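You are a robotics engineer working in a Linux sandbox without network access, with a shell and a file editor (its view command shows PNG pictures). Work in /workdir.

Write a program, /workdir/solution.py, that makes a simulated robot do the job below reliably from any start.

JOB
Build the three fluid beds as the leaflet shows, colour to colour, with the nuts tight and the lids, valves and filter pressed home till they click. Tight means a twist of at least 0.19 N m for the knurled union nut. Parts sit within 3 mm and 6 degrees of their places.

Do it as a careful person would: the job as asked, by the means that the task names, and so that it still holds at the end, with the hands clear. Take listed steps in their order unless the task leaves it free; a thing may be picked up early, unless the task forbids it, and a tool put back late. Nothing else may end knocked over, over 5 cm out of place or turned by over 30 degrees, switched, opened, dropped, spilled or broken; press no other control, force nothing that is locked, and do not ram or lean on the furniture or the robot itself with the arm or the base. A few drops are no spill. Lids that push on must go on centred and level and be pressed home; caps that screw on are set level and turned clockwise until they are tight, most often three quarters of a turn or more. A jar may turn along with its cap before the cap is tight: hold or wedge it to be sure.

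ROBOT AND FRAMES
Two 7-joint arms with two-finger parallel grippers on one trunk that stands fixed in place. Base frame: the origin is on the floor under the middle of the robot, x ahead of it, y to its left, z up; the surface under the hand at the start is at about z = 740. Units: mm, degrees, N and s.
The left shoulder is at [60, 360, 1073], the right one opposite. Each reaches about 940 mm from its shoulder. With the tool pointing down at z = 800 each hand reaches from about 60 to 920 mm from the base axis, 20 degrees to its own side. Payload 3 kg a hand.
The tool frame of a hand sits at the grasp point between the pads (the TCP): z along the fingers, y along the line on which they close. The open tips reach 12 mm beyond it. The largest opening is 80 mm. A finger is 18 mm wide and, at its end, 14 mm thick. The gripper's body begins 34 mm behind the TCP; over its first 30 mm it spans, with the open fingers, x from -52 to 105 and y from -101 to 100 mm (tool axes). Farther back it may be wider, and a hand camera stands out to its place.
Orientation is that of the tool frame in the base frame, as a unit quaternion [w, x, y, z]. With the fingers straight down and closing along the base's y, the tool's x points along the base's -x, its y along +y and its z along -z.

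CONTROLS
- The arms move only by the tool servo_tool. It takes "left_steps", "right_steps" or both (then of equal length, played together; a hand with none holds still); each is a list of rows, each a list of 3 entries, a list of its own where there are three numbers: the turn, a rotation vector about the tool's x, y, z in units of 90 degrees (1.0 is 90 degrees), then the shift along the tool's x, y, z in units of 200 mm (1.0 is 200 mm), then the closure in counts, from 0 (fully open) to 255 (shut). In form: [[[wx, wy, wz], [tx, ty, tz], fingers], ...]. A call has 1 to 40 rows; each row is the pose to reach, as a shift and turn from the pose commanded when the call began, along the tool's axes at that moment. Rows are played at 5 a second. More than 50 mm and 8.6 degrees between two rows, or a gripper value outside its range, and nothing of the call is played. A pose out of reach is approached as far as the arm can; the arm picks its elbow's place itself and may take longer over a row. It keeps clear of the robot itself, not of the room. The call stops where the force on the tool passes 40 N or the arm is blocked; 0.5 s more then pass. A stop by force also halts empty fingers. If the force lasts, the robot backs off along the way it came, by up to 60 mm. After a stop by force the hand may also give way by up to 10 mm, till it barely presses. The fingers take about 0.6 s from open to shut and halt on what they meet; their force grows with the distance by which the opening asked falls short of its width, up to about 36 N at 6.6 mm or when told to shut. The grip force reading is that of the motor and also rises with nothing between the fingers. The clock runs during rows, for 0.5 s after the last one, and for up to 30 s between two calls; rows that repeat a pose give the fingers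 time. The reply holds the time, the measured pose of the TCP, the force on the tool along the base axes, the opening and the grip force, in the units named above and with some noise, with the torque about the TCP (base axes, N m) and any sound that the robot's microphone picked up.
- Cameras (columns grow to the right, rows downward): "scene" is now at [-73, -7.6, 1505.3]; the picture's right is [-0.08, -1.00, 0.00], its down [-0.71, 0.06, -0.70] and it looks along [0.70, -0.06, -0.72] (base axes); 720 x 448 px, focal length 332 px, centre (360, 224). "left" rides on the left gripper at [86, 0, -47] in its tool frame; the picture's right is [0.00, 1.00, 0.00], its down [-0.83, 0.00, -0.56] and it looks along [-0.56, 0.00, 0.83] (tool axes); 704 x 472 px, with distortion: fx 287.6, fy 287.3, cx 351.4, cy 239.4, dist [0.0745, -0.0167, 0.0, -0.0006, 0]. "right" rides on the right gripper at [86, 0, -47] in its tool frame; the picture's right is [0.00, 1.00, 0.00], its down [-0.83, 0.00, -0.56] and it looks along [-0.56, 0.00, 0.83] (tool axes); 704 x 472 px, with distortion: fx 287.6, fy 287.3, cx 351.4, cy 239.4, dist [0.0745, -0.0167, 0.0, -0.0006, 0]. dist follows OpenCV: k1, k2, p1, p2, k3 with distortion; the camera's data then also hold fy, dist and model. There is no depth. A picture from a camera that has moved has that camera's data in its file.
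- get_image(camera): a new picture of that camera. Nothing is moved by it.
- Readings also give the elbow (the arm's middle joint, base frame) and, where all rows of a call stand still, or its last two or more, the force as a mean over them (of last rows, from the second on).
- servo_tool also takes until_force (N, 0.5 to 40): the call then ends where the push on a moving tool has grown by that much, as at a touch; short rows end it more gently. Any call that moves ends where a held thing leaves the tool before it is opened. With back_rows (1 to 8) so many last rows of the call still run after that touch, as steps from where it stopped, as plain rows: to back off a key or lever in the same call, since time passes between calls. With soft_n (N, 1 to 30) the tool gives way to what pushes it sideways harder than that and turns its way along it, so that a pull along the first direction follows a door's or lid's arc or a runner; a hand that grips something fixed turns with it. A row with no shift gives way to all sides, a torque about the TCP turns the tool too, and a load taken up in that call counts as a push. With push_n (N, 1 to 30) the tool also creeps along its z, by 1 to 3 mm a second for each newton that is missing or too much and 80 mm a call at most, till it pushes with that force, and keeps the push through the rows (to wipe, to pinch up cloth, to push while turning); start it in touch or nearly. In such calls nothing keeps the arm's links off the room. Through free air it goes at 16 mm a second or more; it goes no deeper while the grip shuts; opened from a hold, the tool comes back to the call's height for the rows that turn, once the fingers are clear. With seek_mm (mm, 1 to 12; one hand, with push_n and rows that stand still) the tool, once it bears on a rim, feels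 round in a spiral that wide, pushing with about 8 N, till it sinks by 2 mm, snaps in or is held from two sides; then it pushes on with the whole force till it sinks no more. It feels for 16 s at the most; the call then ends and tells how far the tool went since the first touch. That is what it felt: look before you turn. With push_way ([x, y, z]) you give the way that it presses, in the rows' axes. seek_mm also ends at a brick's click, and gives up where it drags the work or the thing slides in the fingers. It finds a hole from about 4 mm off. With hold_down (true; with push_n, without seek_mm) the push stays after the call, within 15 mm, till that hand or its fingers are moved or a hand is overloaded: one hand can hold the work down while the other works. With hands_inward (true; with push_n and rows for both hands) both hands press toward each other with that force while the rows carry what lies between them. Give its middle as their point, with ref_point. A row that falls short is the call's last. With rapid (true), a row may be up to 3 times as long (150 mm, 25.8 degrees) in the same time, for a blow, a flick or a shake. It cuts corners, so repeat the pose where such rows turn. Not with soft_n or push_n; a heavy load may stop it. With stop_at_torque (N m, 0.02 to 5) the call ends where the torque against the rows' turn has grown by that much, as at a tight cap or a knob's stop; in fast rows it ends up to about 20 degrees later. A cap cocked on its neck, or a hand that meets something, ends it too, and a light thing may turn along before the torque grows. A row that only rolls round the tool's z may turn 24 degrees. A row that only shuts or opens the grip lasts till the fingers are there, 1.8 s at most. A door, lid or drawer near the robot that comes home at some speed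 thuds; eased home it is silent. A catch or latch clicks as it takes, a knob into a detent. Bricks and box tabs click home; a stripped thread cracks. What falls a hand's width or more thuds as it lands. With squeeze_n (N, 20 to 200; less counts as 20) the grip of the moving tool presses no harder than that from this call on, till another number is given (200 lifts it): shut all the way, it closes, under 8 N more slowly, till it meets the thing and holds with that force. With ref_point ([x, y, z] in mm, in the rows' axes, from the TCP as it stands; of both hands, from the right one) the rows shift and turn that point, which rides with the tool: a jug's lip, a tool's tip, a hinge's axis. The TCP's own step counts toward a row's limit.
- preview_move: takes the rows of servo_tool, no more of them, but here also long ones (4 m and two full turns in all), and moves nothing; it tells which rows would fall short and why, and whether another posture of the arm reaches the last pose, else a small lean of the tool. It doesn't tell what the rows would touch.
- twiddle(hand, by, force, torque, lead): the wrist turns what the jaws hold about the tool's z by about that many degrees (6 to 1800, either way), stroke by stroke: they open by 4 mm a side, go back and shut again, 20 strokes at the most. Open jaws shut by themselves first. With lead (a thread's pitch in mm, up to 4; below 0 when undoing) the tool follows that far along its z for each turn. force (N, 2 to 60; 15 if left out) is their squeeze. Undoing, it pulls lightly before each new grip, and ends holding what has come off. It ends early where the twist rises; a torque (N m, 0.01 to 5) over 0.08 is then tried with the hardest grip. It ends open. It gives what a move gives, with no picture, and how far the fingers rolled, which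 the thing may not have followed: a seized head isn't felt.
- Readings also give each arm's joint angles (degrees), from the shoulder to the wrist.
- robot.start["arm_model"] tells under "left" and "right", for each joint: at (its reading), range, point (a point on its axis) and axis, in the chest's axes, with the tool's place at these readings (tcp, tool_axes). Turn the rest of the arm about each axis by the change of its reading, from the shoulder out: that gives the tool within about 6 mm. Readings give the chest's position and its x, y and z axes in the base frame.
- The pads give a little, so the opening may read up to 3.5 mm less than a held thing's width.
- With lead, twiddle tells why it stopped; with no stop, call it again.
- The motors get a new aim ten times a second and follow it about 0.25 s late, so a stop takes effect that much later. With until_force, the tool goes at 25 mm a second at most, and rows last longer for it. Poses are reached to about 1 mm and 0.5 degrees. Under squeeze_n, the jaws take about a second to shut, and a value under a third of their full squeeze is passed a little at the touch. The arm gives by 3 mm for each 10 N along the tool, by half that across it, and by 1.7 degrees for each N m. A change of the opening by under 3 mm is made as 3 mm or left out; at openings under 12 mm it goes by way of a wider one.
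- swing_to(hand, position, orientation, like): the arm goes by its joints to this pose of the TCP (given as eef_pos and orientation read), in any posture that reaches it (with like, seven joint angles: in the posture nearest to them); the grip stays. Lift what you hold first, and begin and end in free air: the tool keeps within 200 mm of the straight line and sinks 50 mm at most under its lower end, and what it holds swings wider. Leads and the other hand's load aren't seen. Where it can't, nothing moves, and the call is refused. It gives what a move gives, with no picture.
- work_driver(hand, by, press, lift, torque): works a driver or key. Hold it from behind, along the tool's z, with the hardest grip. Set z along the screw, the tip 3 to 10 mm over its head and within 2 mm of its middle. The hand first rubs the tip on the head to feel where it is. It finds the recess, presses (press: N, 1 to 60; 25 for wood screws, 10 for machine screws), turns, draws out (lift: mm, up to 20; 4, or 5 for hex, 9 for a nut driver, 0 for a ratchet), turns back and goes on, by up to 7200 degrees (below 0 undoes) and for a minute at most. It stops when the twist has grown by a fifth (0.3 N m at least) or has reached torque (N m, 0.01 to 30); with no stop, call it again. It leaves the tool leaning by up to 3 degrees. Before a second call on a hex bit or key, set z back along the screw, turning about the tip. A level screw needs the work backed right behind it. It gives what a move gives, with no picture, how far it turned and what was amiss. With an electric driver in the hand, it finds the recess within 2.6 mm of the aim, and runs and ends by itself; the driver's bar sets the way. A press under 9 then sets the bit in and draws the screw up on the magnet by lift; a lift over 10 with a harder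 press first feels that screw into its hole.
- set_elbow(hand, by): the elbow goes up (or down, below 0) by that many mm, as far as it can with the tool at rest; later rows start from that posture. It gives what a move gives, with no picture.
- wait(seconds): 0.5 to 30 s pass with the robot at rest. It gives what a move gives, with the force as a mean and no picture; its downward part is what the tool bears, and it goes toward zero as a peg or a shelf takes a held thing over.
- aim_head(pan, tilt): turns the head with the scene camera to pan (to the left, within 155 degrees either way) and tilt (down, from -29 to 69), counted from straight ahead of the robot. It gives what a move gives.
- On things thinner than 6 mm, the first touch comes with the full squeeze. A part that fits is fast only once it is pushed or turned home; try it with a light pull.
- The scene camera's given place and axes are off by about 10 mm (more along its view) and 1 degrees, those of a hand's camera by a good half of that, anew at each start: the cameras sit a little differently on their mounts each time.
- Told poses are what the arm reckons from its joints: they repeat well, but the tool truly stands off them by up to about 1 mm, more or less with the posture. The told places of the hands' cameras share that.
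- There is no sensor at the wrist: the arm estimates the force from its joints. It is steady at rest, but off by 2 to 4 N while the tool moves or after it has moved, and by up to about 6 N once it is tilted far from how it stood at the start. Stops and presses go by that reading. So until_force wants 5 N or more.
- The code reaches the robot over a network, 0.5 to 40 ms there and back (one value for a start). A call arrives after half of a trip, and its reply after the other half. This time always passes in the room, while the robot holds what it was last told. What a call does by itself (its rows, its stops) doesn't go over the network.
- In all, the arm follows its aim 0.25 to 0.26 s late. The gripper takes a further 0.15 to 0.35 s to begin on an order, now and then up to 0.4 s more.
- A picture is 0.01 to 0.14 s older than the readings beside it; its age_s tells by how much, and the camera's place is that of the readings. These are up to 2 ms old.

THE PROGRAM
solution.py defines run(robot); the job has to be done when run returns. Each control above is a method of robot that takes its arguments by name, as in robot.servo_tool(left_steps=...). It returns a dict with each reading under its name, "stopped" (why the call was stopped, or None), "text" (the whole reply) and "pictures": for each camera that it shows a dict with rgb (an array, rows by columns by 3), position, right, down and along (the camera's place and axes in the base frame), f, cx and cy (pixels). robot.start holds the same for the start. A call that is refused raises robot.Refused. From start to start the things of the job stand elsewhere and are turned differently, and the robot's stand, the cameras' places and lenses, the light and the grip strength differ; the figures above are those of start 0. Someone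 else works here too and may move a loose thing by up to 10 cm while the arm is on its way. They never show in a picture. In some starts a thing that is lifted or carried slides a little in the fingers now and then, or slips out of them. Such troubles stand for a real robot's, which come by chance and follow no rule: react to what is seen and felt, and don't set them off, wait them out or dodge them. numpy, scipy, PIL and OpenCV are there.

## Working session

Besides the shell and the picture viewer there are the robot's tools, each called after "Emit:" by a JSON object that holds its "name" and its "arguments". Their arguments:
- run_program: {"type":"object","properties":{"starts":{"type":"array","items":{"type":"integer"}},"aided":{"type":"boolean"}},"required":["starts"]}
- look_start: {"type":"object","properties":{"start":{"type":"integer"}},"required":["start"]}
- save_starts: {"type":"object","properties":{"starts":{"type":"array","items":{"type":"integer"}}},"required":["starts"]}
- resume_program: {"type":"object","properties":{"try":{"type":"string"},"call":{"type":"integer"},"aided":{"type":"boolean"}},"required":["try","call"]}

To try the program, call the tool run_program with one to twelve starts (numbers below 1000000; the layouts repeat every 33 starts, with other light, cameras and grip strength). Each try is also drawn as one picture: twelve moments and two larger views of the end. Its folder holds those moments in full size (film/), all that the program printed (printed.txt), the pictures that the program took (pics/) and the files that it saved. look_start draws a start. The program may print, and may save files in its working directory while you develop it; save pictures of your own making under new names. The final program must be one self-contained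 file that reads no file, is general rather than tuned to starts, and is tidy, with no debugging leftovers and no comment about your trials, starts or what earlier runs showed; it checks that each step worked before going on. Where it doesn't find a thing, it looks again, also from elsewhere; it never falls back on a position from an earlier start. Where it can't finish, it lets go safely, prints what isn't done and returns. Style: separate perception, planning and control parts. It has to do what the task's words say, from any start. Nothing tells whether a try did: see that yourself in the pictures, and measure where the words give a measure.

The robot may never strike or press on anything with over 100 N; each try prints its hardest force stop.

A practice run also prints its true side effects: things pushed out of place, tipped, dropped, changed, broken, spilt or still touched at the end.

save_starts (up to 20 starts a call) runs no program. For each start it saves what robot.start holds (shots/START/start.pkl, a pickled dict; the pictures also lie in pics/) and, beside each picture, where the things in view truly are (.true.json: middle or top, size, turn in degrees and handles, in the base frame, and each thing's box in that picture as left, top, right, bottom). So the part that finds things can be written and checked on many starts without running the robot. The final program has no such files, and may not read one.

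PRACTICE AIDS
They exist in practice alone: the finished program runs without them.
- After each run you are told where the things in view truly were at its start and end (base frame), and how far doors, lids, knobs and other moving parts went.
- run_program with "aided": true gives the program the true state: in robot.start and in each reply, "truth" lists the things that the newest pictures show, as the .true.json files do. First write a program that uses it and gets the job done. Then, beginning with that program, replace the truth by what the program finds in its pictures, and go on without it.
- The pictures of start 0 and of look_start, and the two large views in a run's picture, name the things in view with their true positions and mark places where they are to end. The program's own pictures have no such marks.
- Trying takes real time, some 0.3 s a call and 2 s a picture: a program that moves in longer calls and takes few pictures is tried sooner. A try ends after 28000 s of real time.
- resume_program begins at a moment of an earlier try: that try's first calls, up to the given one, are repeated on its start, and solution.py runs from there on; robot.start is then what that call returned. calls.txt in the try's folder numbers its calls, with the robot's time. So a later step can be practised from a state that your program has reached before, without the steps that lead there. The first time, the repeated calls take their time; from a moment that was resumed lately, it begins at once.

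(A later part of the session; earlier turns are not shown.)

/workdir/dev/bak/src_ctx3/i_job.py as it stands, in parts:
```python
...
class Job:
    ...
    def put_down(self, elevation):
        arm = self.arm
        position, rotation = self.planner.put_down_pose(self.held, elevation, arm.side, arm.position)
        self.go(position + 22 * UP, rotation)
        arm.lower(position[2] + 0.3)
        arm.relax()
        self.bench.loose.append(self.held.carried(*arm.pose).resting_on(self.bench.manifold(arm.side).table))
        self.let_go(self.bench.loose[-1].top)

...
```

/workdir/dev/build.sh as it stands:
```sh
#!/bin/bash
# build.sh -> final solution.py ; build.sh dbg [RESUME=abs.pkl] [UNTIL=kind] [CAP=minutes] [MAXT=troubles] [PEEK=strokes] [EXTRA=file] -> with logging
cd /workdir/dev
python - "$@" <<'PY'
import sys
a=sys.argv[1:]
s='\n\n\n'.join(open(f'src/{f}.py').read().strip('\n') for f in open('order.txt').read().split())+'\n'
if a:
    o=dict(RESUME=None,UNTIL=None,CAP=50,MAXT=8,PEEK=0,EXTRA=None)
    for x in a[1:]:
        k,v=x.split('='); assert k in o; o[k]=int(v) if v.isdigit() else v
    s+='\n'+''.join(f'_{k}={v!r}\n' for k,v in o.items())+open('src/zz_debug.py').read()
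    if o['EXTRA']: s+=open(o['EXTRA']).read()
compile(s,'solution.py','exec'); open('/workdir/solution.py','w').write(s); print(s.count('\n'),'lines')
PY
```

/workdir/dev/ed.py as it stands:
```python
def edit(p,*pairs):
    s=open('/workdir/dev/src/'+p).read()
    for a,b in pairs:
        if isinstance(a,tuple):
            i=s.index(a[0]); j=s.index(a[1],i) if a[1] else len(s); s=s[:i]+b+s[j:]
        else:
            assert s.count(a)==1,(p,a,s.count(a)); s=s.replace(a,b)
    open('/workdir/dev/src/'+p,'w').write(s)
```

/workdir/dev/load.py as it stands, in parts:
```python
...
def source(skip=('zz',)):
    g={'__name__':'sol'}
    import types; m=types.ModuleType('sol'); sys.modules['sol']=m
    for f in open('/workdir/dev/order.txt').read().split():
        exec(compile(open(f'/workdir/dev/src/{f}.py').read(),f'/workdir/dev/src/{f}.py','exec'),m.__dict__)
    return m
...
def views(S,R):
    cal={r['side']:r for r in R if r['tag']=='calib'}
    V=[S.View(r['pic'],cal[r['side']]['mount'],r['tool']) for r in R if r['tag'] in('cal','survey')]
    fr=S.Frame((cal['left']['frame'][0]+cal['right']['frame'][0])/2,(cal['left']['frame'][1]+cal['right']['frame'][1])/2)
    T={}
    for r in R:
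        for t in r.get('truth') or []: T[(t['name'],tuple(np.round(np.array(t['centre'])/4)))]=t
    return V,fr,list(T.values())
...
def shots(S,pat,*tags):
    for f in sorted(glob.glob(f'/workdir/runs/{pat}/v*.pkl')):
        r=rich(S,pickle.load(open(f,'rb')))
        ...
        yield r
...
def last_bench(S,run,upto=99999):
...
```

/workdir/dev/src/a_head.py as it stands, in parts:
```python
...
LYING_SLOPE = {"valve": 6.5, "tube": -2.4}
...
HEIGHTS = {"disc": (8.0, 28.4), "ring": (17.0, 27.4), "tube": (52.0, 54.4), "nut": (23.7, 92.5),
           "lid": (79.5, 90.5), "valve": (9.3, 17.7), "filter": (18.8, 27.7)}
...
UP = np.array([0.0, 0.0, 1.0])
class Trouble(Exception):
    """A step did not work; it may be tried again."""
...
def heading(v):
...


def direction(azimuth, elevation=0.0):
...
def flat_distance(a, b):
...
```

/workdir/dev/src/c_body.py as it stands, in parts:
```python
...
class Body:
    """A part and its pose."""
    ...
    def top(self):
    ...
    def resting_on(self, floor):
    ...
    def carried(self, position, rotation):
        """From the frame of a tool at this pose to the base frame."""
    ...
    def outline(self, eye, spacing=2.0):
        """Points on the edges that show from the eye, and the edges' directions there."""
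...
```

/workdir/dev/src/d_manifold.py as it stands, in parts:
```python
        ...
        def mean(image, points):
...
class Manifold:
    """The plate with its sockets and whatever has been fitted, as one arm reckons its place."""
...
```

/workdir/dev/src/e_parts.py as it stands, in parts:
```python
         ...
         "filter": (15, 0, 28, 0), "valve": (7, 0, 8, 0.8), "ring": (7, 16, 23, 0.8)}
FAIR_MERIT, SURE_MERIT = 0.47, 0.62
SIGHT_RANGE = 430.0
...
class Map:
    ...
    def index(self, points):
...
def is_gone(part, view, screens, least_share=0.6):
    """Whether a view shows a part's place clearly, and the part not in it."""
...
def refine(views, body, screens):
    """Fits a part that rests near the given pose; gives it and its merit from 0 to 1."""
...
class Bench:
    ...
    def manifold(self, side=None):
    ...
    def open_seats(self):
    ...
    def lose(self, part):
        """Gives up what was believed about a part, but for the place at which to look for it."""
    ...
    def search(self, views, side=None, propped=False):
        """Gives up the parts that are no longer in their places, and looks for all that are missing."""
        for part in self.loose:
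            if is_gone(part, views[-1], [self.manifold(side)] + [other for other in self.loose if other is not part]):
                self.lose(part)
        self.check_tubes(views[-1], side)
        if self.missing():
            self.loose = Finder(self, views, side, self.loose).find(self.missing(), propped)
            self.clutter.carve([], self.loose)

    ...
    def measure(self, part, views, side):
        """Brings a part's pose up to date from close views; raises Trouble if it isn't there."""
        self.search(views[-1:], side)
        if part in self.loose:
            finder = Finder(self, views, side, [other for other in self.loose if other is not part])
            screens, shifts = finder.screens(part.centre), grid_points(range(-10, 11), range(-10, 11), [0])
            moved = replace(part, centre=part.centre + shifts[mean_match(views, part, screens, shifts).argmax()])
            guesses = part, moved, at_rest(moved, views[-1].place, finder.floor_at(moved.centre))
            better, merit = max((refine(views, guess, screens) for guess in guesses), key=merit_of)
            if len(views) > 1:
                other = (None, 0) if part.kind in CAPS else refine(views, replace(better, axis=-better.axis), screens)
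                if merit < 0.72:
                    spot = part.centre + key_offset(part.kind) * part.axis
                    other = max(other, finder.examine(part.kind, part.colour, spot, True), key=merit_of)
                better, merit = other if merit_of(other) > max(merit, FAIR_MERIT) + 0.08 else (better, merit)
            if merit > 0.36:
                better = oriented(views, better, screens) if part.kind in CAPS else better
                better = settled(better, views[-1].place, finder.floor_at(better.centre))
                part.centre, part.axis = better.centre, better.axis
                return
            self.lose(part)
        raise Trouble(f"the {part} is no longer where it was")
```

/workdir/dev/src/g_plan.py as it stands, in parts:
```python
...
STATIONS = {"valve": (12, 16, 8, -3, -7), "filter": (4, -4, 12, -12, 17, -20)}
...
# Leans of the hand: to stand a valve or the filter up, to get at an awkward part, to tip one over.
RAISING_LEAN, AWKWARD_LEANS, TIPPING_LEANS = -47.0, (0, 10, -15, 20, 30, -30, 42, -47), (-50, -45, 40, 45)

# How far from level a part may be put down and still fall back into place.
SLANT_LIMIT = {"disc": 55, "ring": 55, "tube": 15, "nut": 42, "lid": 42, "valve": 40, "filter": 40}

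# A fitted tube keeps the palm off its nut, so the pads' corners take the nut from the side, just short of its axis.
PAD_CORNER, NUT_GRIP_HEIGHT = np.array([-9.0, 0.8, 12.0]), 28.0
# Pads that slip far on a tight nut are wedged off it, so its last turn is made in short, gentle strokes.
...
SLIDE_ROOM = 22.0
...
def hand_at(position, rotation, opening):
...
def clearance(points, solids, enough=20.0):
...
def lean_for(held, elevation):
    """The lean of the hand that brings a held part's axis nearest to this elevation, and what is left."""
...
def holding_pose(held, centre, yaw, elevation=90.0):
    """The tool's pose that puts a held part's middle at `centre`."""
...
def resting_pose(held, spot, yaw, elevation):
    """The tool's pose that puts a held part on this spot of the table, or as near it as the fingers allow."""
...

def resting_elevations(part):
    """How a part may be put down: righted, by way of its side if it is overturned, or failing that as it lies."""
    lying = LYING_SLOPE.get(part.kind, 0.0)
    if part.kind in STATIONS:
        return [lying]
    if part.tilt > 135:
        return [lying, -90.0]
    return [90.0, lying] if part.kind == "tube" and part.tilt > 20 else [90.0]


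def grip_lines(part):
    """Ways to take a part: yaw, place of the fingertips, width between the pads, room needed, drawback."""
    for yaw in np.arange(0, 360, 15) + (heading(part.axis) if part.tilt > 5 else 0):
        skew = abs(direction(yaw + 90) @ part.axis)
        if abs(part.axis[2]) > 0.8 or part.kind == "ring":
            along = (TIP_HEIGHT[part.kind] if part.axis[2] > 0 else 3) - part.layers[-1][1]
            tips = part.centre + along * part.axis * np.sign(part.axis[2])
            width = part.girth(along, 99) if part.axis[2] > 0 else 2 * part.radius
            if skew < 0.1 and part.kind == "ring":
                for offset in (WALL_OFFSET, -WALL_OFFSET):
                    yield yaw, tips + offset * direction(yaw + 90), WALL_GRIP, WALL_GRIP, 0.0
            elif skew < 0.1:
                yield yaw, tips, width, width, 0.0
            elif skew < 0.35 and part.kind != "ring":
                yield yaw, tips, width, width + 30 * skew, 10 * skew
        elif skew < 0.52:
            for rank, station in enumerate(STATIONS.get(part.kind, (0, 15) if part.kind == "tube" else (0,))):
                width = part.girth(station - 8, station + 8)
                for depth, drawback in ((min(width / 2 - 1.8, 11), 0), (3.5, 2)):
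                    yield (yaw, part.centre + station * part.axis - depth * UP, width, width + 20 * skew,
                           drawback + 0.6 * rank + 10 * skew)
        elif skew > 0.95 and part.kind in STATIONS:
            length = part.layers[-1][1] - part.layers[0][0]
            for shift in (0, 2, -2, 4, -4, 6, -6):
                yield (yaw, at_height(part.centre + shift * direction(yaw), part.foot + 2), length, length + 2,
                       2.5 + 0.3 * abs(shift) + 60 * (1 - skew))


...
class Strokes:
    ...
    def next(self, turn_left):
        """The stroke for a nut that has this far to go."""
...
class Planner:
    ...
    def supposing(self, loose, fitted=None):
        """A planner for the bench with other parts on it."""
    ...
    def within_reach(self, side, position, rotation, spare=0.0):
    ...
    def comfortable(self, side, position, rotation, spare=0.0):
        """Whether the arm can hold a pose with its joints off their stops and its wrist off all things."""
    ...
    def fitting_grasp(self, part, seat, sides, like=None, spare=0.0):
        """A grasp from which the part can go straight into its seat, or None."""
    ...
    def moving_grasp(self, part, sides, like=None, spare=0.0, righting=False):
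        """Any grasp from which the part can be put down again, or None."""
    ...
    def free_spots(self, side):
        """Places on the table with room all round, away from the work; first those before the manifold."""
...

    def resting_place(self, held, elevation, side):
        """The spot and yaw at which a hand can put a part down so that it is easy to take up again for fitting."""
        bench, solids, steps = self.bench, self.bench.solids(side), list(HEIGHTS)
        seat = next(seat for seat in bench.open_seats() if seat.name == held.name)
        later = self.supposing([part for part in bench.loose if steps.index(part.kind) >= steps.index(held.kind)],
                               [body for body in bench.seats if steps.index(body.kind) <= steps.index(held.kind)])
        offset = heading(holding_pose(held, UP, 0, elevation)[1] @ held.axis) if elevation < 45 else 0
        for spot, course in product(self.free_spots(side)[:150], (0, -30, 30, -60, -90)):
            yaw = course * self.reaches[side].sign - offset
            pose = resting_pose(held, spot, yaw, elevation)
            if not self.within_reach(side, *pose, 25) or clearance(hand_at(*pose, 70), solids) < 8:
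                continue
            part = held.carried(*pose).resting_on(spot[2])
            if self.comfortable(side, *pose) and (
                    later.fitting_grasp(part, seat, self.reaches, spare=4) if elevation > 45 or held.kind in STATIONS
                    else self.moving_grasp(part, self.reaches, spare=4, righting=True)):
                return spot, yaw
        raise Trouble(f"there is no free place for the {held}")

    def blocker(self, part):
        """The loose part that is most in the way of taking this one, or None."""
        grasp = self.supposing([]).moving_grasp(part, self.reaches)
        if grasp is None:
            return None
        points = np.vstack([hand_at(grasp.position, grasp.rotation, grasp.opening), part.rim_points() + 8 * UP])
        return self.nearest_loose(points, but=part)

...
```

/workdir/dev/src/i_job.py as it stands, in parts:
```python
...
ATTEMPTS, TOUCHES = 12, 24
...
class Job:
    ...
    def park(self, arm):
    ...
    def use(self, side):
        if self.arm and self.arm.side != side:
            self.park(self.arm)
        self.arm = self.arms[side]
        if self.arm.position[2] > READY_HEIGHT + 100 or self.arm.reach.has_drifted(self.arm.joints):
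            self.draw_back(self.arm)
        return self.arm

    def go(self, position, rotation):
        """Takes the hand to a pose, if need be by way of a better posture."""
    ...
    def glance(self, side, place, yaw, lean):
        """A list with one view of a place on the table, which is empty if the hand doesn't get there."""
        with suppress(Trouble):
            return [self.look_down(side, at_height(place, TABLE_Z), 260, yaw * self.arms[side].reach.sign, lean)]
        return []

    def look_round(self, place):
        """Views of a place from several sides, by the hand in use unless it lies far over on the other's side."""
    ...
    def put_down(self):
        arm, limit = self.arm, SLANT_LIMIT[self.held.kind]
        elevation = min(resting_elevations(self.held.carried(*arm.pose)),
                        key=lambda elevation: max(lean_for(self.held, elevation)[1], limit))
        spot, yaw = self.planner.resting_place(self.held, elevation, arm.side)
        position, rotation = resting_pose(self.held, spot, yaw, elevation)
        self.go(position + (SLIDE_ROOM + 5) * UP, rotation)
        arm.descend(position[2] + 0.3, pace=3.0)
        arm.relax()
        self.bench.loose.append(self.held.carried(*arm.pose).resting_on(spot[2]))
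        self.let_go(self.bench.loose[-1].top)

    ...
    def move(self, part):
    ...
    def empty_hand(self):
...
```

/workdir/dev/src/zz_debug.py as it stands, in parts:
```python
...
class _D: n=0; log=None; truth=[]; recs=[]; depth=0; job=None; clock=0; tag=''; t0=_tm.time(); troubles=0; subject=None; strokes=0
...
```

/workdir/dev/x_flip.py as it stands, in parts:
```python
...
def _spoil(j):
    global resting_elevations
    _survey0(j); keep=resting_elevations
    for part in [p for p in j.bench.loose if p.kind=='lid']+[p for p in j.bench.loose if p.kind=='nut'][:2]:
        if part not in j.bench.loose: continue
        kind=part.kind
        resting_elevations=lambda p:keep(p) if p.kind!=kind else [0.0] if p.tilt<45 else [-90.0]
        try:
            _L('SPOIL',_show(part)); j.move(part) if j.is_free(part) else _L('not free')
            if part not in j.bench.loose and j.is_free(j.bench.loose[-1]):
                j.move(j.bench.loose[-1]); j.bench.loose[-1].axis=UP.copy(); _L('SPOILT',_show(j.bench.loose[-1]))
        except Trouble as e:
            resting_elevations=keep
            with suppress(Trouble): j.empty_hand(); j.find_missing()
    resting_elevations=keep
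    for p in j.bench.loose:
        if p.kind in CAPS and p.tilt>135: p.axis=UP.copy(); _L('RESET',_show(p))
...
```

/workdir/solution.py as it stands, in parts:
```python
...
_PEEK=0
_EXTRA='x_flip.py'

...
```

View /tmp/m.png

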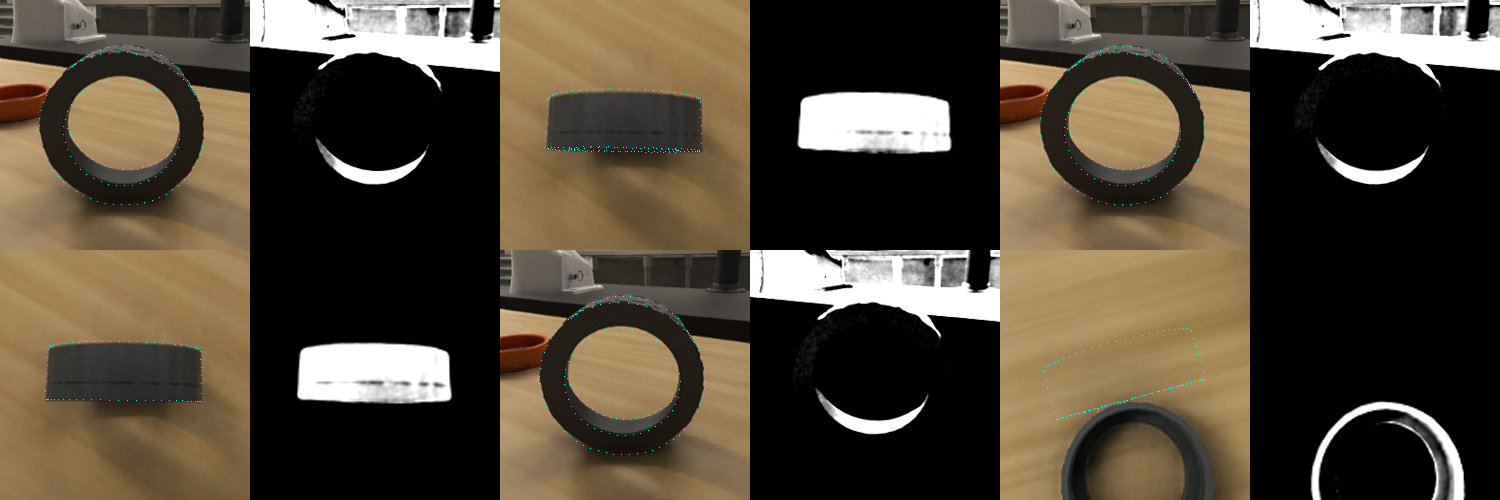

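```bash
cd /workdir/dev; python - <<'E'
from ed import edit
edit('e_parts.py',
('''            if is_gone(part, views[-1], [self.manifold(side)] + [other for other in self.loose if other is not part]):
                self.lose(part)
''','''            screens = [self.manifold(side)] + [other for other in self.loose if other is not part]
            # A face in deep shade loses its colour, but not its outline.
            if is_gone(part, views[-1], screens) and refine(views[-1:], part, screens)[1] < POOR_MERIT:
                self.lose(part)
'''),
('FAIR_MERIT, SURE_MERIT = 0.47, 0.62','POOR_MERIT, FAIR_MERIT, SURE_MERIT = 0.36, 0.47, 0.62'),
('            if merit > 0.36:\n','            if merit > POOR_MERIT:\n'))
edit('g_plan.py',
(('def resting_elevations(part):','def grip_lines(part):'),
'''def rests(kind):
    """The elevations of its axis at which a part can be put down, the handiest first."""
    lying = LID_ON_EDGE if kind == "lid" else LYING_SLOPE.get(kind, 0.0)
    return [lying] if kind in STATIONS else [90.0, lying, -90.0]


def resting_elevations(part):
    """How a part is to be put down: righted, by way of its side if it is overturned, or failing that as it lies."""
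    if part.tilt > 135:
        return rests(part.kind)[-2:]
    return rests(part.kind)[:2 if part.kind == "tube" and part.tilt > 20 else 1]


'''),
('''"lid": 42, "valve": 40, "filter": 40}
''','''"lid": 42, "valve": 40, "filter": 40}
# A lid is stood on its edge at this elevation, since it would rather fall over towards its heavy top.
LID_ON_EDGE = 4.0
'''),
(('    def resting_place(self, held, elevation, side):','    def blocker(self, part):'),
'''    def resting_poses(self, held, elevation, side):
        """The poses in which a hand can put a part down on the table, the best first."""
        solids = self.bench.solids(side)
        offset = heading(holding_pose(held, UP, 0, elevation)[1] @ held.axis) if elevation < 45 else 0
        for spot, course in product(self.free_spots(side)[:150], (0, -30, 30, -60, -90)):
            pose = resting_pose(held, spot, course * self.reaches[side].sign - offset, elevation)
            if (self.within_reach(side, *pose, 25) and clearance(hand_at(*pose, 70), solids) >= 8
                    and self.comfortable(side, *pose)):
                yield pose

    def resting_place(self, held, side):
        """The pose in which to put a part down, if possible so that it is easy to take up again for fitting."""
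        bench, steps, limit = self.bench, list(HEIGHTS), SLANT_LIMIT[held.kind]
        seat = next(seat for seat in bench.open_seats() if seat.name == held.name)
        later = self.supposing([part for part in bench.loose if steps.index(part.kind) >= steps.index(held.kind)],
                               [body for body in bench.seats if steps.index(body.kind) <= steps.index(held.kind)])
        elevations = sorted(rests(held.kind), key=lambda elevation: max(lean_for(held, elevation)[1], limit))
        for pose in self.resting_poses(held, elevations[0], side):
            part = held.carried(*pose).resting_on(bench.manifold(side).table)
            if (later.fitting_grasp(part, seat, self.reaches, spare=4) if elevations[0] > 45 or held.kind in STATIONS
                    else self.moving_grasp(part, self.reaches, spare=4, righting=True)):
                return pose
        for elevation in elevations:
            for pose in self.resting_poses(held, elevation, side):
                return pose
        raise Trouble(f"there is no free place for the {held}")

'''))
edit('i_job.py',
(('        arm, limit = self.arm, SLANT_LIMIT[self.held.kind]\n','        self.go(position + (SLIDE_ROOM + 5) * UP, rotation)'),
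'''        arm = self.arm
        position, rotation = self.planner.resting_place(self.held, arm.side)
'''),
('.resting_on(spot[2]))\n        self.let_go','.resting_on(self.bench.manifold(arm.side).table))\n        self.let_go'),
('''            with suppress(Trouble):
                self.empty_hand()
            with suppress(Trouble):
                self.park(self.arm)
''','''            for _ in range(ATTEMPTS):
                with suppress(Trouble):
                    self.empty_hand()
            with suppress(Trouble):
                self.park(self.arm)
'''))
E
grep -n "resting_place\|resting_elevations\|rests(" src/*.py t_*.py | cut -c1-150
cat > t_gone.py <<'E'
from load import *
S=source(); M=[]; rng=np.random.default_rng(0)
for run in sys.argv[1:]:
  for r in shots(S,run,'take'):
    p=r['subject']; sc=[S.Manifold(r['frame'],r['fitted'])]+[b for b in r['loose'] if 5<S.flat_distance(b.centre,p.centre)]
    for _ in range(3):
        q=S.replace(p,centre=p.centre+S.direction(rng.uniform(0,360))*rng.uniform(25,90))
        if S.is_gone(q,r['view'],sc): M.append(S.refine([r['view']],q,sc)[1])
print(len(M),np.percentile(M,[50,90,99,100]),np.mean(np.array(M)>0.36))
E
python t_gone.py '037_*' '039_*'
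cat > t_rest.py <<'E'
from load import *
S=source(); B,P,RE=last_bench(S,'042_start135',460)
r=[r for r in shots(S,'042_start135','take') if r['n']==452][0]; B.loose=[b for b in B.loose if S.flat_distance(b.centre,r['subject'].centre)>5]
for kind,col in(('nut',''),('lid','green')):
  for tilt in (45,0,20,90,100,135,180):
    held=S.Body(kind,np.array([-4.4,0,7.3]),np.array([-np.sin(np.radians(tilt)),0,np.cos(np.radians(tilt))]),col)
    t=time.time(); pose=P.resting_place(held,'left'); b=held.carried(*pose); print(kind,tilt,b.centre,'tilt',round(b.tilt),'gap',round(b.foot-B.manifold('left').table,1),'%.1fs'%(time.time()-t))
E
python t_rest.py
```

```text
src/g_plan.py:129:def rests(kind):
src/g_plan.py:135:def resting_elevations(part):
src/g_plan.py:138:        return rests(part.kind)[-2:]
src/g_plan.py:139:    return rests(part.kind)[:2 if part.kind == "tube" and part.tilt > 20 else 1]
src/g_plan.py:323:        for elevation in resting_elevations(part)[:1 if righting else None]:
src/g_plan.py:390:    def resting_place(self, held, side):
src/g_plan.py:396:        elevations = sorted(rests(held.kind), key=lambda elevation: max(lean_for(held, elevation)[1], limit))
src/i_job.py:245:        position, rotation = self.planner.resting_place(self.held, arm.side)
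t_plan.py:34:    B.loose.remove(part); e=min(S.resting_elevations(part),key=lambda e:max(S.lean_for(g.held,e)[1],S.SLANT_LIMIT[part.kind])); spot,yaw=
t_why.py:5:    e=S.resting_elevations(part)[0]
1095 [0.09 0.22 0.29 0.35] 0.0
nut 45 [506.1  224.39 773.01] tilt 90 gap 3.4 0.3s
nut 0 [506.1  224.39 768.83] tilt 130 gap 0.0 0.4s
nut 20 [506.1  224.39 782.61] tilt 110 gap 11.5 0.2s
nut 90 [506.1  224.39 782.61] tilt 40 gap 16.2 2.1s
nut 100 [506.1  224.39 782.61] tilt 30 gap 19.5 2.1s
nut 135 [506.1  224.39 773.01] tilt 0 gap 23.4 0.1s
nut 180 [486.1  224.39 749.62] tilt 0 gap 0.0 0.1s
lid 45 [506.1  224.39 780.71] tilt 86 gap 16.6 0.2s
lid 0 [486.1  224.39 747.62] tilt 180 gap 0.0 0.3s
lid 20 [506.1  224.39 782.61] tilt 110 gap 17.8 0.2s
lid 90 [506.1  224.39 782.61] tilt 40 gap 21.6 2.2s
lid 100 [506.1  224.39 782.61] tilt 30 gap 24.2 2.2s
lid 135 [506.1  224.39 773.01] tilt 0 gap 25.4 0.2s
lid 180 [486.1  224.39 747.62] tilt 0 gap 0.0 0.1s
```

```bash
cd /workdir/dev; python - <<'E'
from ed import edit
edit('g_plan.py',
('''# A lid is stood on its edge at this elevation, since it would rather fall over towards its heavy top.
LID_ON_EDGE = 4.0
''','''# A lid is stood on its edge a little aslant, so that it meets the table before the hand's camera does.
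LID_ON_EDGE = -2.0
'''),
('(-50, -45, 40, 45)','(-50, -47, 40, 45)'))
s=open('x_flip.py').read()
s=s.replace("global resting_elevations","global resting_elevations, rests").replace("keep=resting_elevations\n","keep=resting_elevations; keep2=rests\n")
s=s.replace("        try:\n","        rests=lambda k:keep2(k) if k!=kind else [0.0] if j.held and abs(j.held.axis[0])>0 and _D.first else [-90.0]\n        _D.first=True\n        try:\n")
s=s.replace("                j.move(j.bench.loose[-1]);","                _D.first=False; j.move(j.bench.loose[-1]);")
s=s.replace("resting_elevations=keep\n","resting_elevations=keep; rests=keep2\n")
open('x_flip.py','w').write(s); print(s)
E
sed -i 's/for tilt in (45,0,20,90,100,135,180)/for tilt in (47,)/; s/np.array(\[-4.4,0,7.3\])/np.array([-4.4,0,7.3] if kind=="nut" else [-6,0,8.7])/' t_rest.py; python t_rest.py; ./build.sh dbg CAP=80 MAXT=40 EXTRA=x_flip.py
```

```text
_survey0=Job.survey
def _spoil(j):
    global resting_elevations, rests
    _survey0(j); keep=resting_elevations; keep2=rests
    for part in [p for p in j.bench.loose if p.kind=='lid']+[p for p in j.bench.loose if p.kind=='nut'][:2]:
        if part not in j.bench.loose: continue
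        kind=part.kind
        resting_elevations=lambda p:keep(p) if p.kind!=kind else [0.0] if p.tilt<45 else [-90.0]
        rests=lambda k:keep2(k) if k!=kind else [0.0] if j.held and abs(j.held.axis[0])>0 and _D.first else [-90.0]
        _D.first=True
        try:
            _L('SPOIL',_show(part)); j.move(part) if j.is_free(part) else _L('not free')
            if part not in j.bench.loose and j.is_free(j.bench.loose[-1]):
                _D.first=False; j.move(j.bench.loose[-1]); j.bench.loose[-1].axis=UP.copy(); _L('SPOILT',_show(j.bench.loose[-1]))
        except Trouble as e:
            resting_elevations=keep; rests=keep2
            with suppress(Trouble): j.empty_hand(); j.find_missing()
    resting_elevations=keep; rests=keep2
    for p in j.bench.loose:
        if p.kind in CAPS and p.tilt>135: p.axis=UP.copy(); _L('RESET',_show(p))
Job.survey=_spoil

nut 47 [486.1  224.39 769.62] tilt 90 gap 0.0 0.2s
lid 47 [486.1  224.39 765.15] tilt 92 gap 1.3 0.2s
2683 lines
```

```bash
cd /workdir; ls; ls runs | tail -5; cat dev/build.sh; cat dev/order.txt; wc -l dev/src/*.py solution.py
```

```text
dev
lst.py
pics
runs
shots
solution.py
start0
041_start7
042_start13
042_start135
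042_start22
042_start7
#!/bin/bash
# build.sh -> final solution.py ; build.sh dbg [RESUME=abs.pkl] [UNTIL=kind] [CAP=minutes] [MAXT=troubles] [PEEK=strokes] [EXTRA=file] -> with logging
cd /workdir/dev
python - "$@" <<'PY'
import sys
a=sys.argv[1:]
s='\n\n\n'.join(open(f'src/{f}.py').read().strip('\n') for f in open('order.txt').read().split())+'\n'
if a:
    o=dict(RESUME=None,UNTIL=None,CAP=50,MAXT=8,PEEK=0,EXTRA=None)
    for x in a[1:]:
        k,v=x.split('='); assert k in o; o[k]=int(v) if v.isdigit() else v
    s+='\n'+''.join(f'_{k}={v!r}\n' for k,v in o.items())+open('src/zz_debug.py').read()
    if o['EXTRA']: s+=open(o['EXTRA']).read()
compile(s,'solution.py','exec'); open('/workdir/solution.py','w').write(s); print(s.count('\n'),'lines')
PY
a_head c_body b_view b2_colour d_manifold e_parts f_reach g_plan h_arm i_job
   147 dev/src/a_head.py
    52 dev/src/b2_colour.py
   121 dev/src/b_view.py
   137 dev/src/c_body.py
   180 dev/src/d_manifold.py
   517 dev/src/e_parts.py
   132 dev/src/f_reach.py
   549 dev/src/g_plan.py
   149 dev/src/h_arm.py
   540 dev/src/i_job.py
   121 dev/src/zz_debug.py
  2683 solution.py
  5328 total
```

Emit:
{"name": "run_program", "arguments": {"starts": [135,13,22,7], "aided": true}}

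```text
start 135: the program ran to its end; ended at 3060 s after 1688 calls; force stops 0; side effects: none; picture: runs/043_start135/film.png
truly, at the start (base frame, mm): porous disc middle [501.0, 86.0, 745.0], turned -43.0 degrees; sealing ring middle [816.0, 162.0, 744.0], turned -78.0 degrees; powder tube middle [643.0, -273.0, 771.0], turned -3.0 degrees; porous disc middle [673.0, 226.0, 745.0], turned -167.0 degrees; sealing ring middle [704.0, 124.0, 744.0], turned 79.0 degrees; powder tube middle [389.0, -112.0, 771.0], turned -161.0 degrees; porous disc middle [623.0, 332.0, 745.0], turned -62.0 degrees; sealing ring middle [519.0, -51.0, 744.0], turned 0.0 degrees; powder tube middle [508.0, -161.0, 771.0], turned 42.0 degrees; knurled union nut middle [691.0, -445.0, 749.0], turned 134.0 degrees; dust lid middle [592.0, 197.0, 747.0], turned 139.0 degrees; needle valve middle [680.0, 27.0, 748.0], turned -48.0 degrees; knurled union nut middle [535.0, -247.0, 749.0], turned 177.0 degrees; dust lid middle [753.0, 51.0, 747.0], turned -34.0 degrees; needle valve middle [869.0, -337.0, 748.0], turned -145.0 degrees; knurled union nut middle [769.0, -341.0, 749.0], turned 157.0 degrees
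truly, at the end (base frame, mm): powder tube middle [627.0, 80.0, 820.0], turned -33.0 degrees; powder tube middle [626.0, -15.0, 820.0], turned 140.0 degrees; powder tube middle [627.0, -110.0, 820.0], turned -2.0 degrees; knurled union nut middle [627.0, -110.0, 792.0], turned 168.0 degrees; dust lid middle [627.0, 80.0, 847.0], turned -82.0 degrees; needle valve middle [563.0, 80.0, 777.0], turned -168.0 degrees; knurled union nut middle [627.0, 80.0, 792.0], turned 35.0 degrees; dust lid middle [626.0, -15.0, 847.0], turned 11.0 degrees; needle valve middle [563.0, -110.0, 777.0], turned 169.0 degrees; knurled union nut middle [627.0, -15.0, 792.0], turned -14.0 degrees; dust lid middle [627.0, -110.0, 847.0], turned 32.0 degrees; needle valve middle [563.0, -15.0, 777.0], turned -158.0 degrees; air filter middle [593.0, -173.0, 787.0], turned -137.0 degrees
Trying again: the nut can't be taken as planned.
Trying again: the nut is no longer where it was.
Trying again: the nut can't be taken as planned.
Trying again: the right arm was stopped: stopped in row 5 (right hand): the held thing left the tool; the commanded pose is now the measured one.
Trying again: the purple lid can't be taken as planned.
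Trying again: the orange lid can't be taken as planned.
Trying again: the orange lid is no longer where it was.
Trying again: the right arm was stopped: stopped in row 10 (right hand): the held thing left the tool; the commanded pose is now the measured one.
Trying again: the right arm was stopped: stopped in row 15 (right hand): the held thing left the tool; the commanded pose is now the measured one.
Trying again: the valve can't be taken as planned.
The three fluid beds are built.
real 3245 cpu 558

start 13: the program ran to its end; ended at 2928 s after 1650 calls; force stops 0; side effects: none; picture: runs/043_start13/film.png
truly, at the start (base frame, mm): porous disc middle [384.0, 113.0, 745.0], turned 97.0 degrees; sealing ring middle [597.0, 282.0, 744.0], turned -28.0 degrees; powder tube middle [632.0, -275.0, 771.0], turned -167.0 degrees; porous disc middle [644.0, 367.0, 745.0], turned 170.0 degrees; sealing ring middle [530.0, 375.0, 744.0], turned -117.0 degrees; powder tube middle [721.0, -368.0, 771.0], turned 126.0 degrees; porous disc middle [737.0, 280.0, 745.0], turned 171.0 degrees; sealing ring middle [827.0, 203.0, 744.0], turned 150.0 degrees; powder tube middle [648.0, -460.0, 771.0], turned 71.0 degrees; knurled union nut middle [451.0, -311.0, 749.0], turned -162.0 degrees; dust lid middle [753.0, 65.0, 747.0], turned -9.0 degrees; needle valve middle [544.0, 348.0, 748.0], turned 109.0 degrees; knurled union nut middle [438.0, -116.0, 749.0], turned 20.0 degrees; dust lid middle [467.0, 113.0, 747.0], turned 30.0 degrees; needle valve middle [580.0, 180.0, 748.0], turned 149.0 degrees; knurled union nut middle [717.0, -278.0, 749.0], turned -106.0 degrees
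truly, at the end (base frame, mm): powder tube middle [627.0, 80.0, 820.0], turned 163.0 degrees; powder tube middle [627.0, -15.0, 820.0], turned 112.0 degrees; powder tube middle [627.0, -110.0, 820.0], turned 56.0 degrees; knurled union nut middle [627.0, 80.0, 792.0], turned 139.0 degrees; dust lid middle [627.0, 80.0, 847.0], turned 61.0 degrees; needle valve middle [563.0, -15.0, 777.0], turned -79.0 degrees; knurled union nut middle [627.0, -15.0, 792.0], turned -93.0 degrees; dust lid middle [627.0, -15.0, 847.0], turned -88.0 degrees; needle valve middle [563.0, 80.0, 777.0], turned 169.0 degrees; knurled union nut middle [627.0, -110.0, 792.0], turned -91.0 degrees; dust lid middle [627.0, -110.0, 847.0], turned 66.0 degrees; needle valve middle [562.0, -110.0, 777.0], turned 180.0 degrees; air filter middle [593.0, -173.0, 787.0], turned -111.0 degrees
Trying again: the nut can't be taken as planned.
Trying again: the nut can't be taken as planned.
Trying again: the purple lid can't be taken as planned.
Trying again: the green lid can't be taken as planned.
Trying again: the green lid is no longer where it was.
Trying again: the orange lid can't be taken as planned.
The three fluid beds are built.
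real 3072 cpu 466

start 22: the program ran to its end; ended at 2870 s after 1648 calls; force stops 0; side effects: none; picture: runs/043_start22/film.png
truly, at the start (base frame, mm): porous disc middle [628.0, 396.0, 745.0], turned 163.0 degrees; sealing ring middle [710.0, 367.0, 744.0], turned -2.0 degrees; powder tube middle [684.0, -290.0, 771.0], turned 59.0 degrees; porous disc middle [569.0, 116.0, 745.0], turned -168.0 degrees; sealing ring middle [655.0, 293.0, 744.0], turned -21.0 degrees; powder tube middle [521.0, -421.0, 771.0], turned -133.0 degrees; porous disc middle [907.0, 329.0, 745.0], turned -158.0 degrees; sealing ring middle [406.0, 238.0, 744.0], turned -102.0 degrees; powder tube middle [599.0, -238.0, 771.0], turned -166.0 degrees; knurled union nut middle [421.0, -302.0, 749.0], turned 17.0 degrees; dust lid middle [760.0, 144.0, 747.0], turned 137.0 degrees; needle valve middle [923.0, 264.0, 748.0], turned 8.0 degrees; knurled union nut middle [880.0, -388.0, 749.0], turned 47.0 degrees; dust lid middle [767.0, 269.0, 747.0], turned -104.0 degrees; needle valve middle [661.0, 195.0, 748.0], turned 158.0 degrees; knurled union nut middle [518.0, -138.0, 749.0], turned -150.0 degrees
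truly, at the end (base frame, mm): powder tube middle [676.0, 130.0, 820.0], turned 29.0 degrees; powder tube middle [677.0, 36.0, 820.0], turned -148.0 degrees; powder tube middle [676.0, -60.0, 820.0], turned 164.0 degrees; knurled union nut middle [677.0, 130.0, 792.0], turned 114.0 degrees; dust lid middle [676.0, 130.0, 847.0], turned -118.0 degrees; needle valve middle [613.0, 35.0, 777.0], turned -169.0 degrees; knurled union nut middle [677.0, -60.0, 792.0], turned 16.0 degrees; dust lid middle [677.0, 36.0, 847.0], turned -164.0 degrees; needle valve middle [613.0, 130.0, 777.0], turned 150.0 degrees; knurled union nut middle [677.0, 35.0, 792.0], turned -15.0 degrees; dust lid middle [676.0, -60.0, 847.0], turned 69.0 degrees; needle valve middle [613.0, -60.0, 777.0], turned -150.0 degrees; air filter middle [643.0, -123.0, 787.0], turned -180.0 degrees
Trying again: the nut can't be taken as planned.
Trying again: the nut can't be taken as planned.
Trying again: the purple lid can't be taken as planned.
Trying again: the green lid can't be taken as planned.
The three fluid beds are built.
real 3063 cpu 490

start 7: the program ran to its end; ended at 876 s after 447 calls; force stops 0; side effects: none; picture: runs/043_start7/film.png
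truly, at the start (base frame, mm): porous disc middle [692.0, 398.0, 745.0], turned 123.0 degrees; sealing ring middle [565.0, 339.0, 744.0], turned 69.0 degrees; powder tube middle [783.0, -365.0, 771.0], turned -88.0 degrees; porous disc middle [433.0, 237.0, 745.0], turned 135.0 degrees; sealing ring middle [676.0, 185.0, 744.0], turned -81.0 degrees; powder tube middle [469.0, -421.0, 771.0], turned -5.0 degrees; porous disc middle [504.0, 156.0, 745.0], turned 104.0 degrees; sealing ring middle [874.0, 238.0, 744.0], turned 142.0 degrees; powder tube middle [410.0, -127.0, 771.0], turned 179.0 degrees; knurled union nut middle [466.0, -239.0, 749.0], turned -112.0 degrees; dust lid middle [742.0, 269.0, 747.0], turned -95.0 degrees; needle valve middle [588.0, 148.0, 748.0], turned 14.0 degrees; knurled union nut middle [677.0, -444.0, 749.0], turned 81.0 degrees; dust lid middle [881.0, 316.0, 747.0], turned 110.0 degrees; needle valve middle [763.0, -268.0, 748.0], turned 104.0 degrees; knurled union nut middle [655.0, -227.0, 749.0], turned -145.0 degrees
truly, at the end (base frame, mm): 
Trying again: the ring is no longer where it was.
Trying again: the ring is no longer where it was.
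Trying again: no hand can get at the ring.
Trying again: no hand can get at the ring.
Trying again: no hand can get at the ring.
Trying again: no hand can get at the ring.
Trying again: no hand can get at the ring.
Trying again: no hand can get at the ring.
Trying again: no hand can get at the ring.
Trying again: no hand can get at the ring.
Trying again: no hand can get at the ring.
Stopped: no hand can get at the ring. Not done: fit ring (2), fit purple tube (1), fit green tube (1), fit orange tube (1), fit nut (3), fit purple lid (1), fit green lid (1), fit orange lid (1), fit valve (3), fit filter (1).
real 756 cpu 87
```

```bash
cd /workdir; ls runs/043_start7 | head -30; cat runs/043_start7/log.txt | cut -c1-220 | tail -70; cat dev/x_flip.py
```

```text
calls.txt
ck301.pkl
ck321.pkl
ck343.pkl
ck361.pkl
film
film.png
log.txt
pics
printed.txt
solution.py
v0015.pkl
v0017.pkl
v0019.pkl
v0021.pkl
v0023.pkl
v0025.pkl
v0027.pkl
v0029.pkl
v0031.pkl
v0033.pkl
v0035.pkl
v0037.pkl
v0046.pkl
v0048.pkl
v0050.pkl
v0052.pkl
v0054.pkl
v0056.pkl
v0058.pkl
 414    791        . servo l 5 [ 824.8  244.  1014. ] F [ 0.  -1.  -1.2] Mz -0.16 w 79.9 q [ -2  39  15  75 -11  56   4] 
 415    791        look look_round
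 415    791     measure ring [941.  222.  744.5] t0 h0  left
 415    791      -> ring [941.1 222.1 744.5] t0 h0 
 415    791     untangle 
 415    791      TROUBLE no hand can get at the ring
 415    791   find_missing
 415    791   fit ring [ 0.  0. 17.] t0 h0
 415    791    set_aside ring [941.1 222.1 744.5] t0 h0
 415    791     look_round [941.1 222.1 744.5]
 416    799        . servo l 22 [ 832.4  225.6 1001.1] F [ 0.3  0.5 -0.4] Mz -0.07 w 79.9 q [ -11   38   27   87  -48   38 -124] 
 417    800        . servo l 4 [834.  223.2 954.5] F [ 0.1 -0.6 -0.1] Mz -0.07 w 79.9 q [ -14   42   27   91  -55   23 -132] 
 418    800        look look_round
 419    808        . servo l 32 [864.9 258.8 965.1] F [-0.8 -1.  -0.5] Mz -0.03 w 79.9 q [ -5  52  20  60 -14  59 -13] 
 420    808        look look_round
 421    810        . servo l 5 [ 824.6  244.8 1014.1] F [0.1 0.4 0.1] Mz -0.14 w 79.9 q [ -4  39  17  75 -13  56   5] 
 422    810        look look_round
 422    810     measure ring [941.1 222.1 744.5] t0 h0  left
 422    810      -> ring [941.2 221.9 744.5] t0 h0 
 422    810     untangle 
 422    810      TROUBLE no hand can get at the ring
 422    810   find_missing
 422    810   fit ring [ 0.  0. 17.] t0 h0
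 422    810    set_aside ring [941.2 221.9 744.5] t0 h0
 422    810     look_round [941.2 221.9 744.5]
 423    818        . servo l 22 [ 832.2  225.1 1001.5] F [-0.3 -1.  -1.1] Mz -0.05 w 79.9 q [ -12   38   29   86  -50   39 -123] 
 424    819        . servo l 4 [833.6 223.  955. ] F [ 1.  -0.5  0.5] Mz -0.03 w 79.9 q [ -15   42   29   91  -56   24 -132] 
 425    819        look look_round
 426    826        . servo l 32 [865.3 258.8 964.9] F [-0.5  0.5 -0.5] Mz -0.01 w 79.9 q [ -6  53  21  59 -15  59 -13] 
 427    826        look look_round
 428    828        . servo l 5 [ 825.   244.3 1014.1] F [-0.1 -0.4 -0.3] Mz -0.08 w 79.9 q [ -5  39  18  75 -14  56   5] 
 429    828        look look_round
 429    828     measure ring [941.2 221.9 744.5] t0 h0  left
 429    828      -> ring [941.  222.1 744.5] t0 h0 
 429    828     untangle 
 429    828      TROUBLE no hand can get at the ring
 429    828   find_missing
 429    828   fit ring [ 0.  0. 17.] t0 h0
 429    828    set_aside ring [941.  222.1 744.5] t0 h0
 429    828     look_round [941.  222.1 744.5]
 430    836        . servo l 22 [ 832.4  225.3 1002.1] F [ 0.3 -0.4  1. ] Mz 0.01 w 79.9 q [ -13   39   30   86  -51   39 -123] 
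 431    837        . servo l 4 [833.  223.1 954.7] F [ 0.  -0.3  0.2] Mz -0.04 w 79.9 q [ -16   42   30   91  -57   24 -131] 
 432    837        look look_round
 433    844        . servo l 32 [864.8 259.  965.3] F [ 0.  -1.1 -0.6] Mz -0.11 w 79.9 q [ -6  53  22  60 -15  59 -13] 
 434    844        look look_round
 435    846        . servo l 5 [ 824.7  244.6 1014.6] F [-0.6 -0.6  0. ] Mz -0.12 w 79.9 q [ -7  40  22  75 -16  56   6] 
 436    846        look look_round
 436    846     measure ring [941.  222.1 744.5] t0 h0  left
 436    846      -> ring [941.1 222.1 744.5] t0 h0 
 436    846     untangle 
 436    846      TROUBLE no hand can get at the ring
 436    846   find_missing
 436    846   fit ring [ 0.  0. 17.] t0 h0
 436    846    set_aside ring [941.1 222.1 744.5] t0 h0
 436    846     look_round [941.1 222.1 744.5]
 437    854        . servo l 22 [ 833.   225.  1001.3] F [-0.6  0.1 -0.2] Mz -0.03 w 79.9 q [ -14   39   32   86  -52   40 -123] 
 438    855        . servo l 4 [833.2 223.6 954.5] F [ 0.5  0.  -0.5] Mz 0.07 w 79.9 q [ -17   43   32   90  -59   25 -131] 
 439    855        look look_round
 440    864        . servo l 35 [865.2 259.2 964.4] F [-0.5 -1.   0.3] Mz -0.1 w 79.9 q [ -4  52  19  60 -12  58 -14] 
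 441    864        look look_round
 442    865        . servo l 5 [ 824.7  244.8 1013.9] F [ 0.4 -0.9 -0.8] Mz -0.12 w 79.9 q [ -3  39  16  75 -11  56   4] 
 443    865        look look_round
 443    865     measure ring [941.1 222.1 744.5] t0 h0  left
 443    865      -> ring [941.  222.3 744.5] t0 h0 
 443    865     untangle 
 443    865      TROUBLE no hand can get at the ring
 444    869    . servo l 1 [ 824.7  244.8 1013.9] F [ 0.6 -0.9 -0.8] Mz -0.13 w 79.9 q [ -3  39  16  75 -11  56   4] 
 445    872    . servo l 7 [ 600.3  243.5 1014.9] F [-0.3 -1.  -0.6] Mz -0.11 w 79.9 q [-10   0  22 131   0  37   2] 
 446    874    . swing l 0 [ 600.1  242.  1014.9] F [-0.5 -0.8 -0.9] Mz -0.08 w 79.9 q [ 12   4   1 122   0  54   0] 
 447    876    . swing l 0 [ 399.7  390.3 1330.4] F [ 0.8  0.1 -1.3] Mz -0.02 w 79.9 q [ -5 -34   0 112   0 101  -5] 

_survey0=Job.survey
def _spoil(j):
    global resting_elevations, rests
    _survey0(j); keep=resting_elevations; keep2=rests
    for part in [p for p in j.bench.loose if p.kind=='lid']+[p for p in j.bench.loose if p.kind=='nut'][:2]:
        if part not in j.bench.loose: continue
        kind=part.kind
        resting_elevations=lambda p:keep(p) if p.kind!=kind else [0.0] if p.tilt<45 else [-90.0]
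        rests=lambda k:keep2(k) if k!=kind else [0.0] if j.held and abs(j.held.axis[0])>0 and _D.first else [-90.0]
        _D.first=True
        try:
            _L('SPOIL',_show(part)); j.move(part) if j.is_free(part) else _L('not free')
            if part not in j.bench.loose and j.is_free(j.bench.loose[-1]):
                _D.first=False; j.move(j.bench.loose[-1]); j.bench.loose[-1].axis=UP.copy(); _L('SPOILT',_show(j.bench.loose[-1]))
        except Trouble as e:
            resting_elevations=keep; rests=keep2
            with suppress(Trouble): j.empty_hand(); j.find_missing()
    resting_elevations=keep; rests=keep2
    for p in j.bench.loose:
        if p.kind in CAPS and p.tilt>135: p.axis=UP.copy(); _L('RESET',_show(p))
Job.survey=_spoil
```

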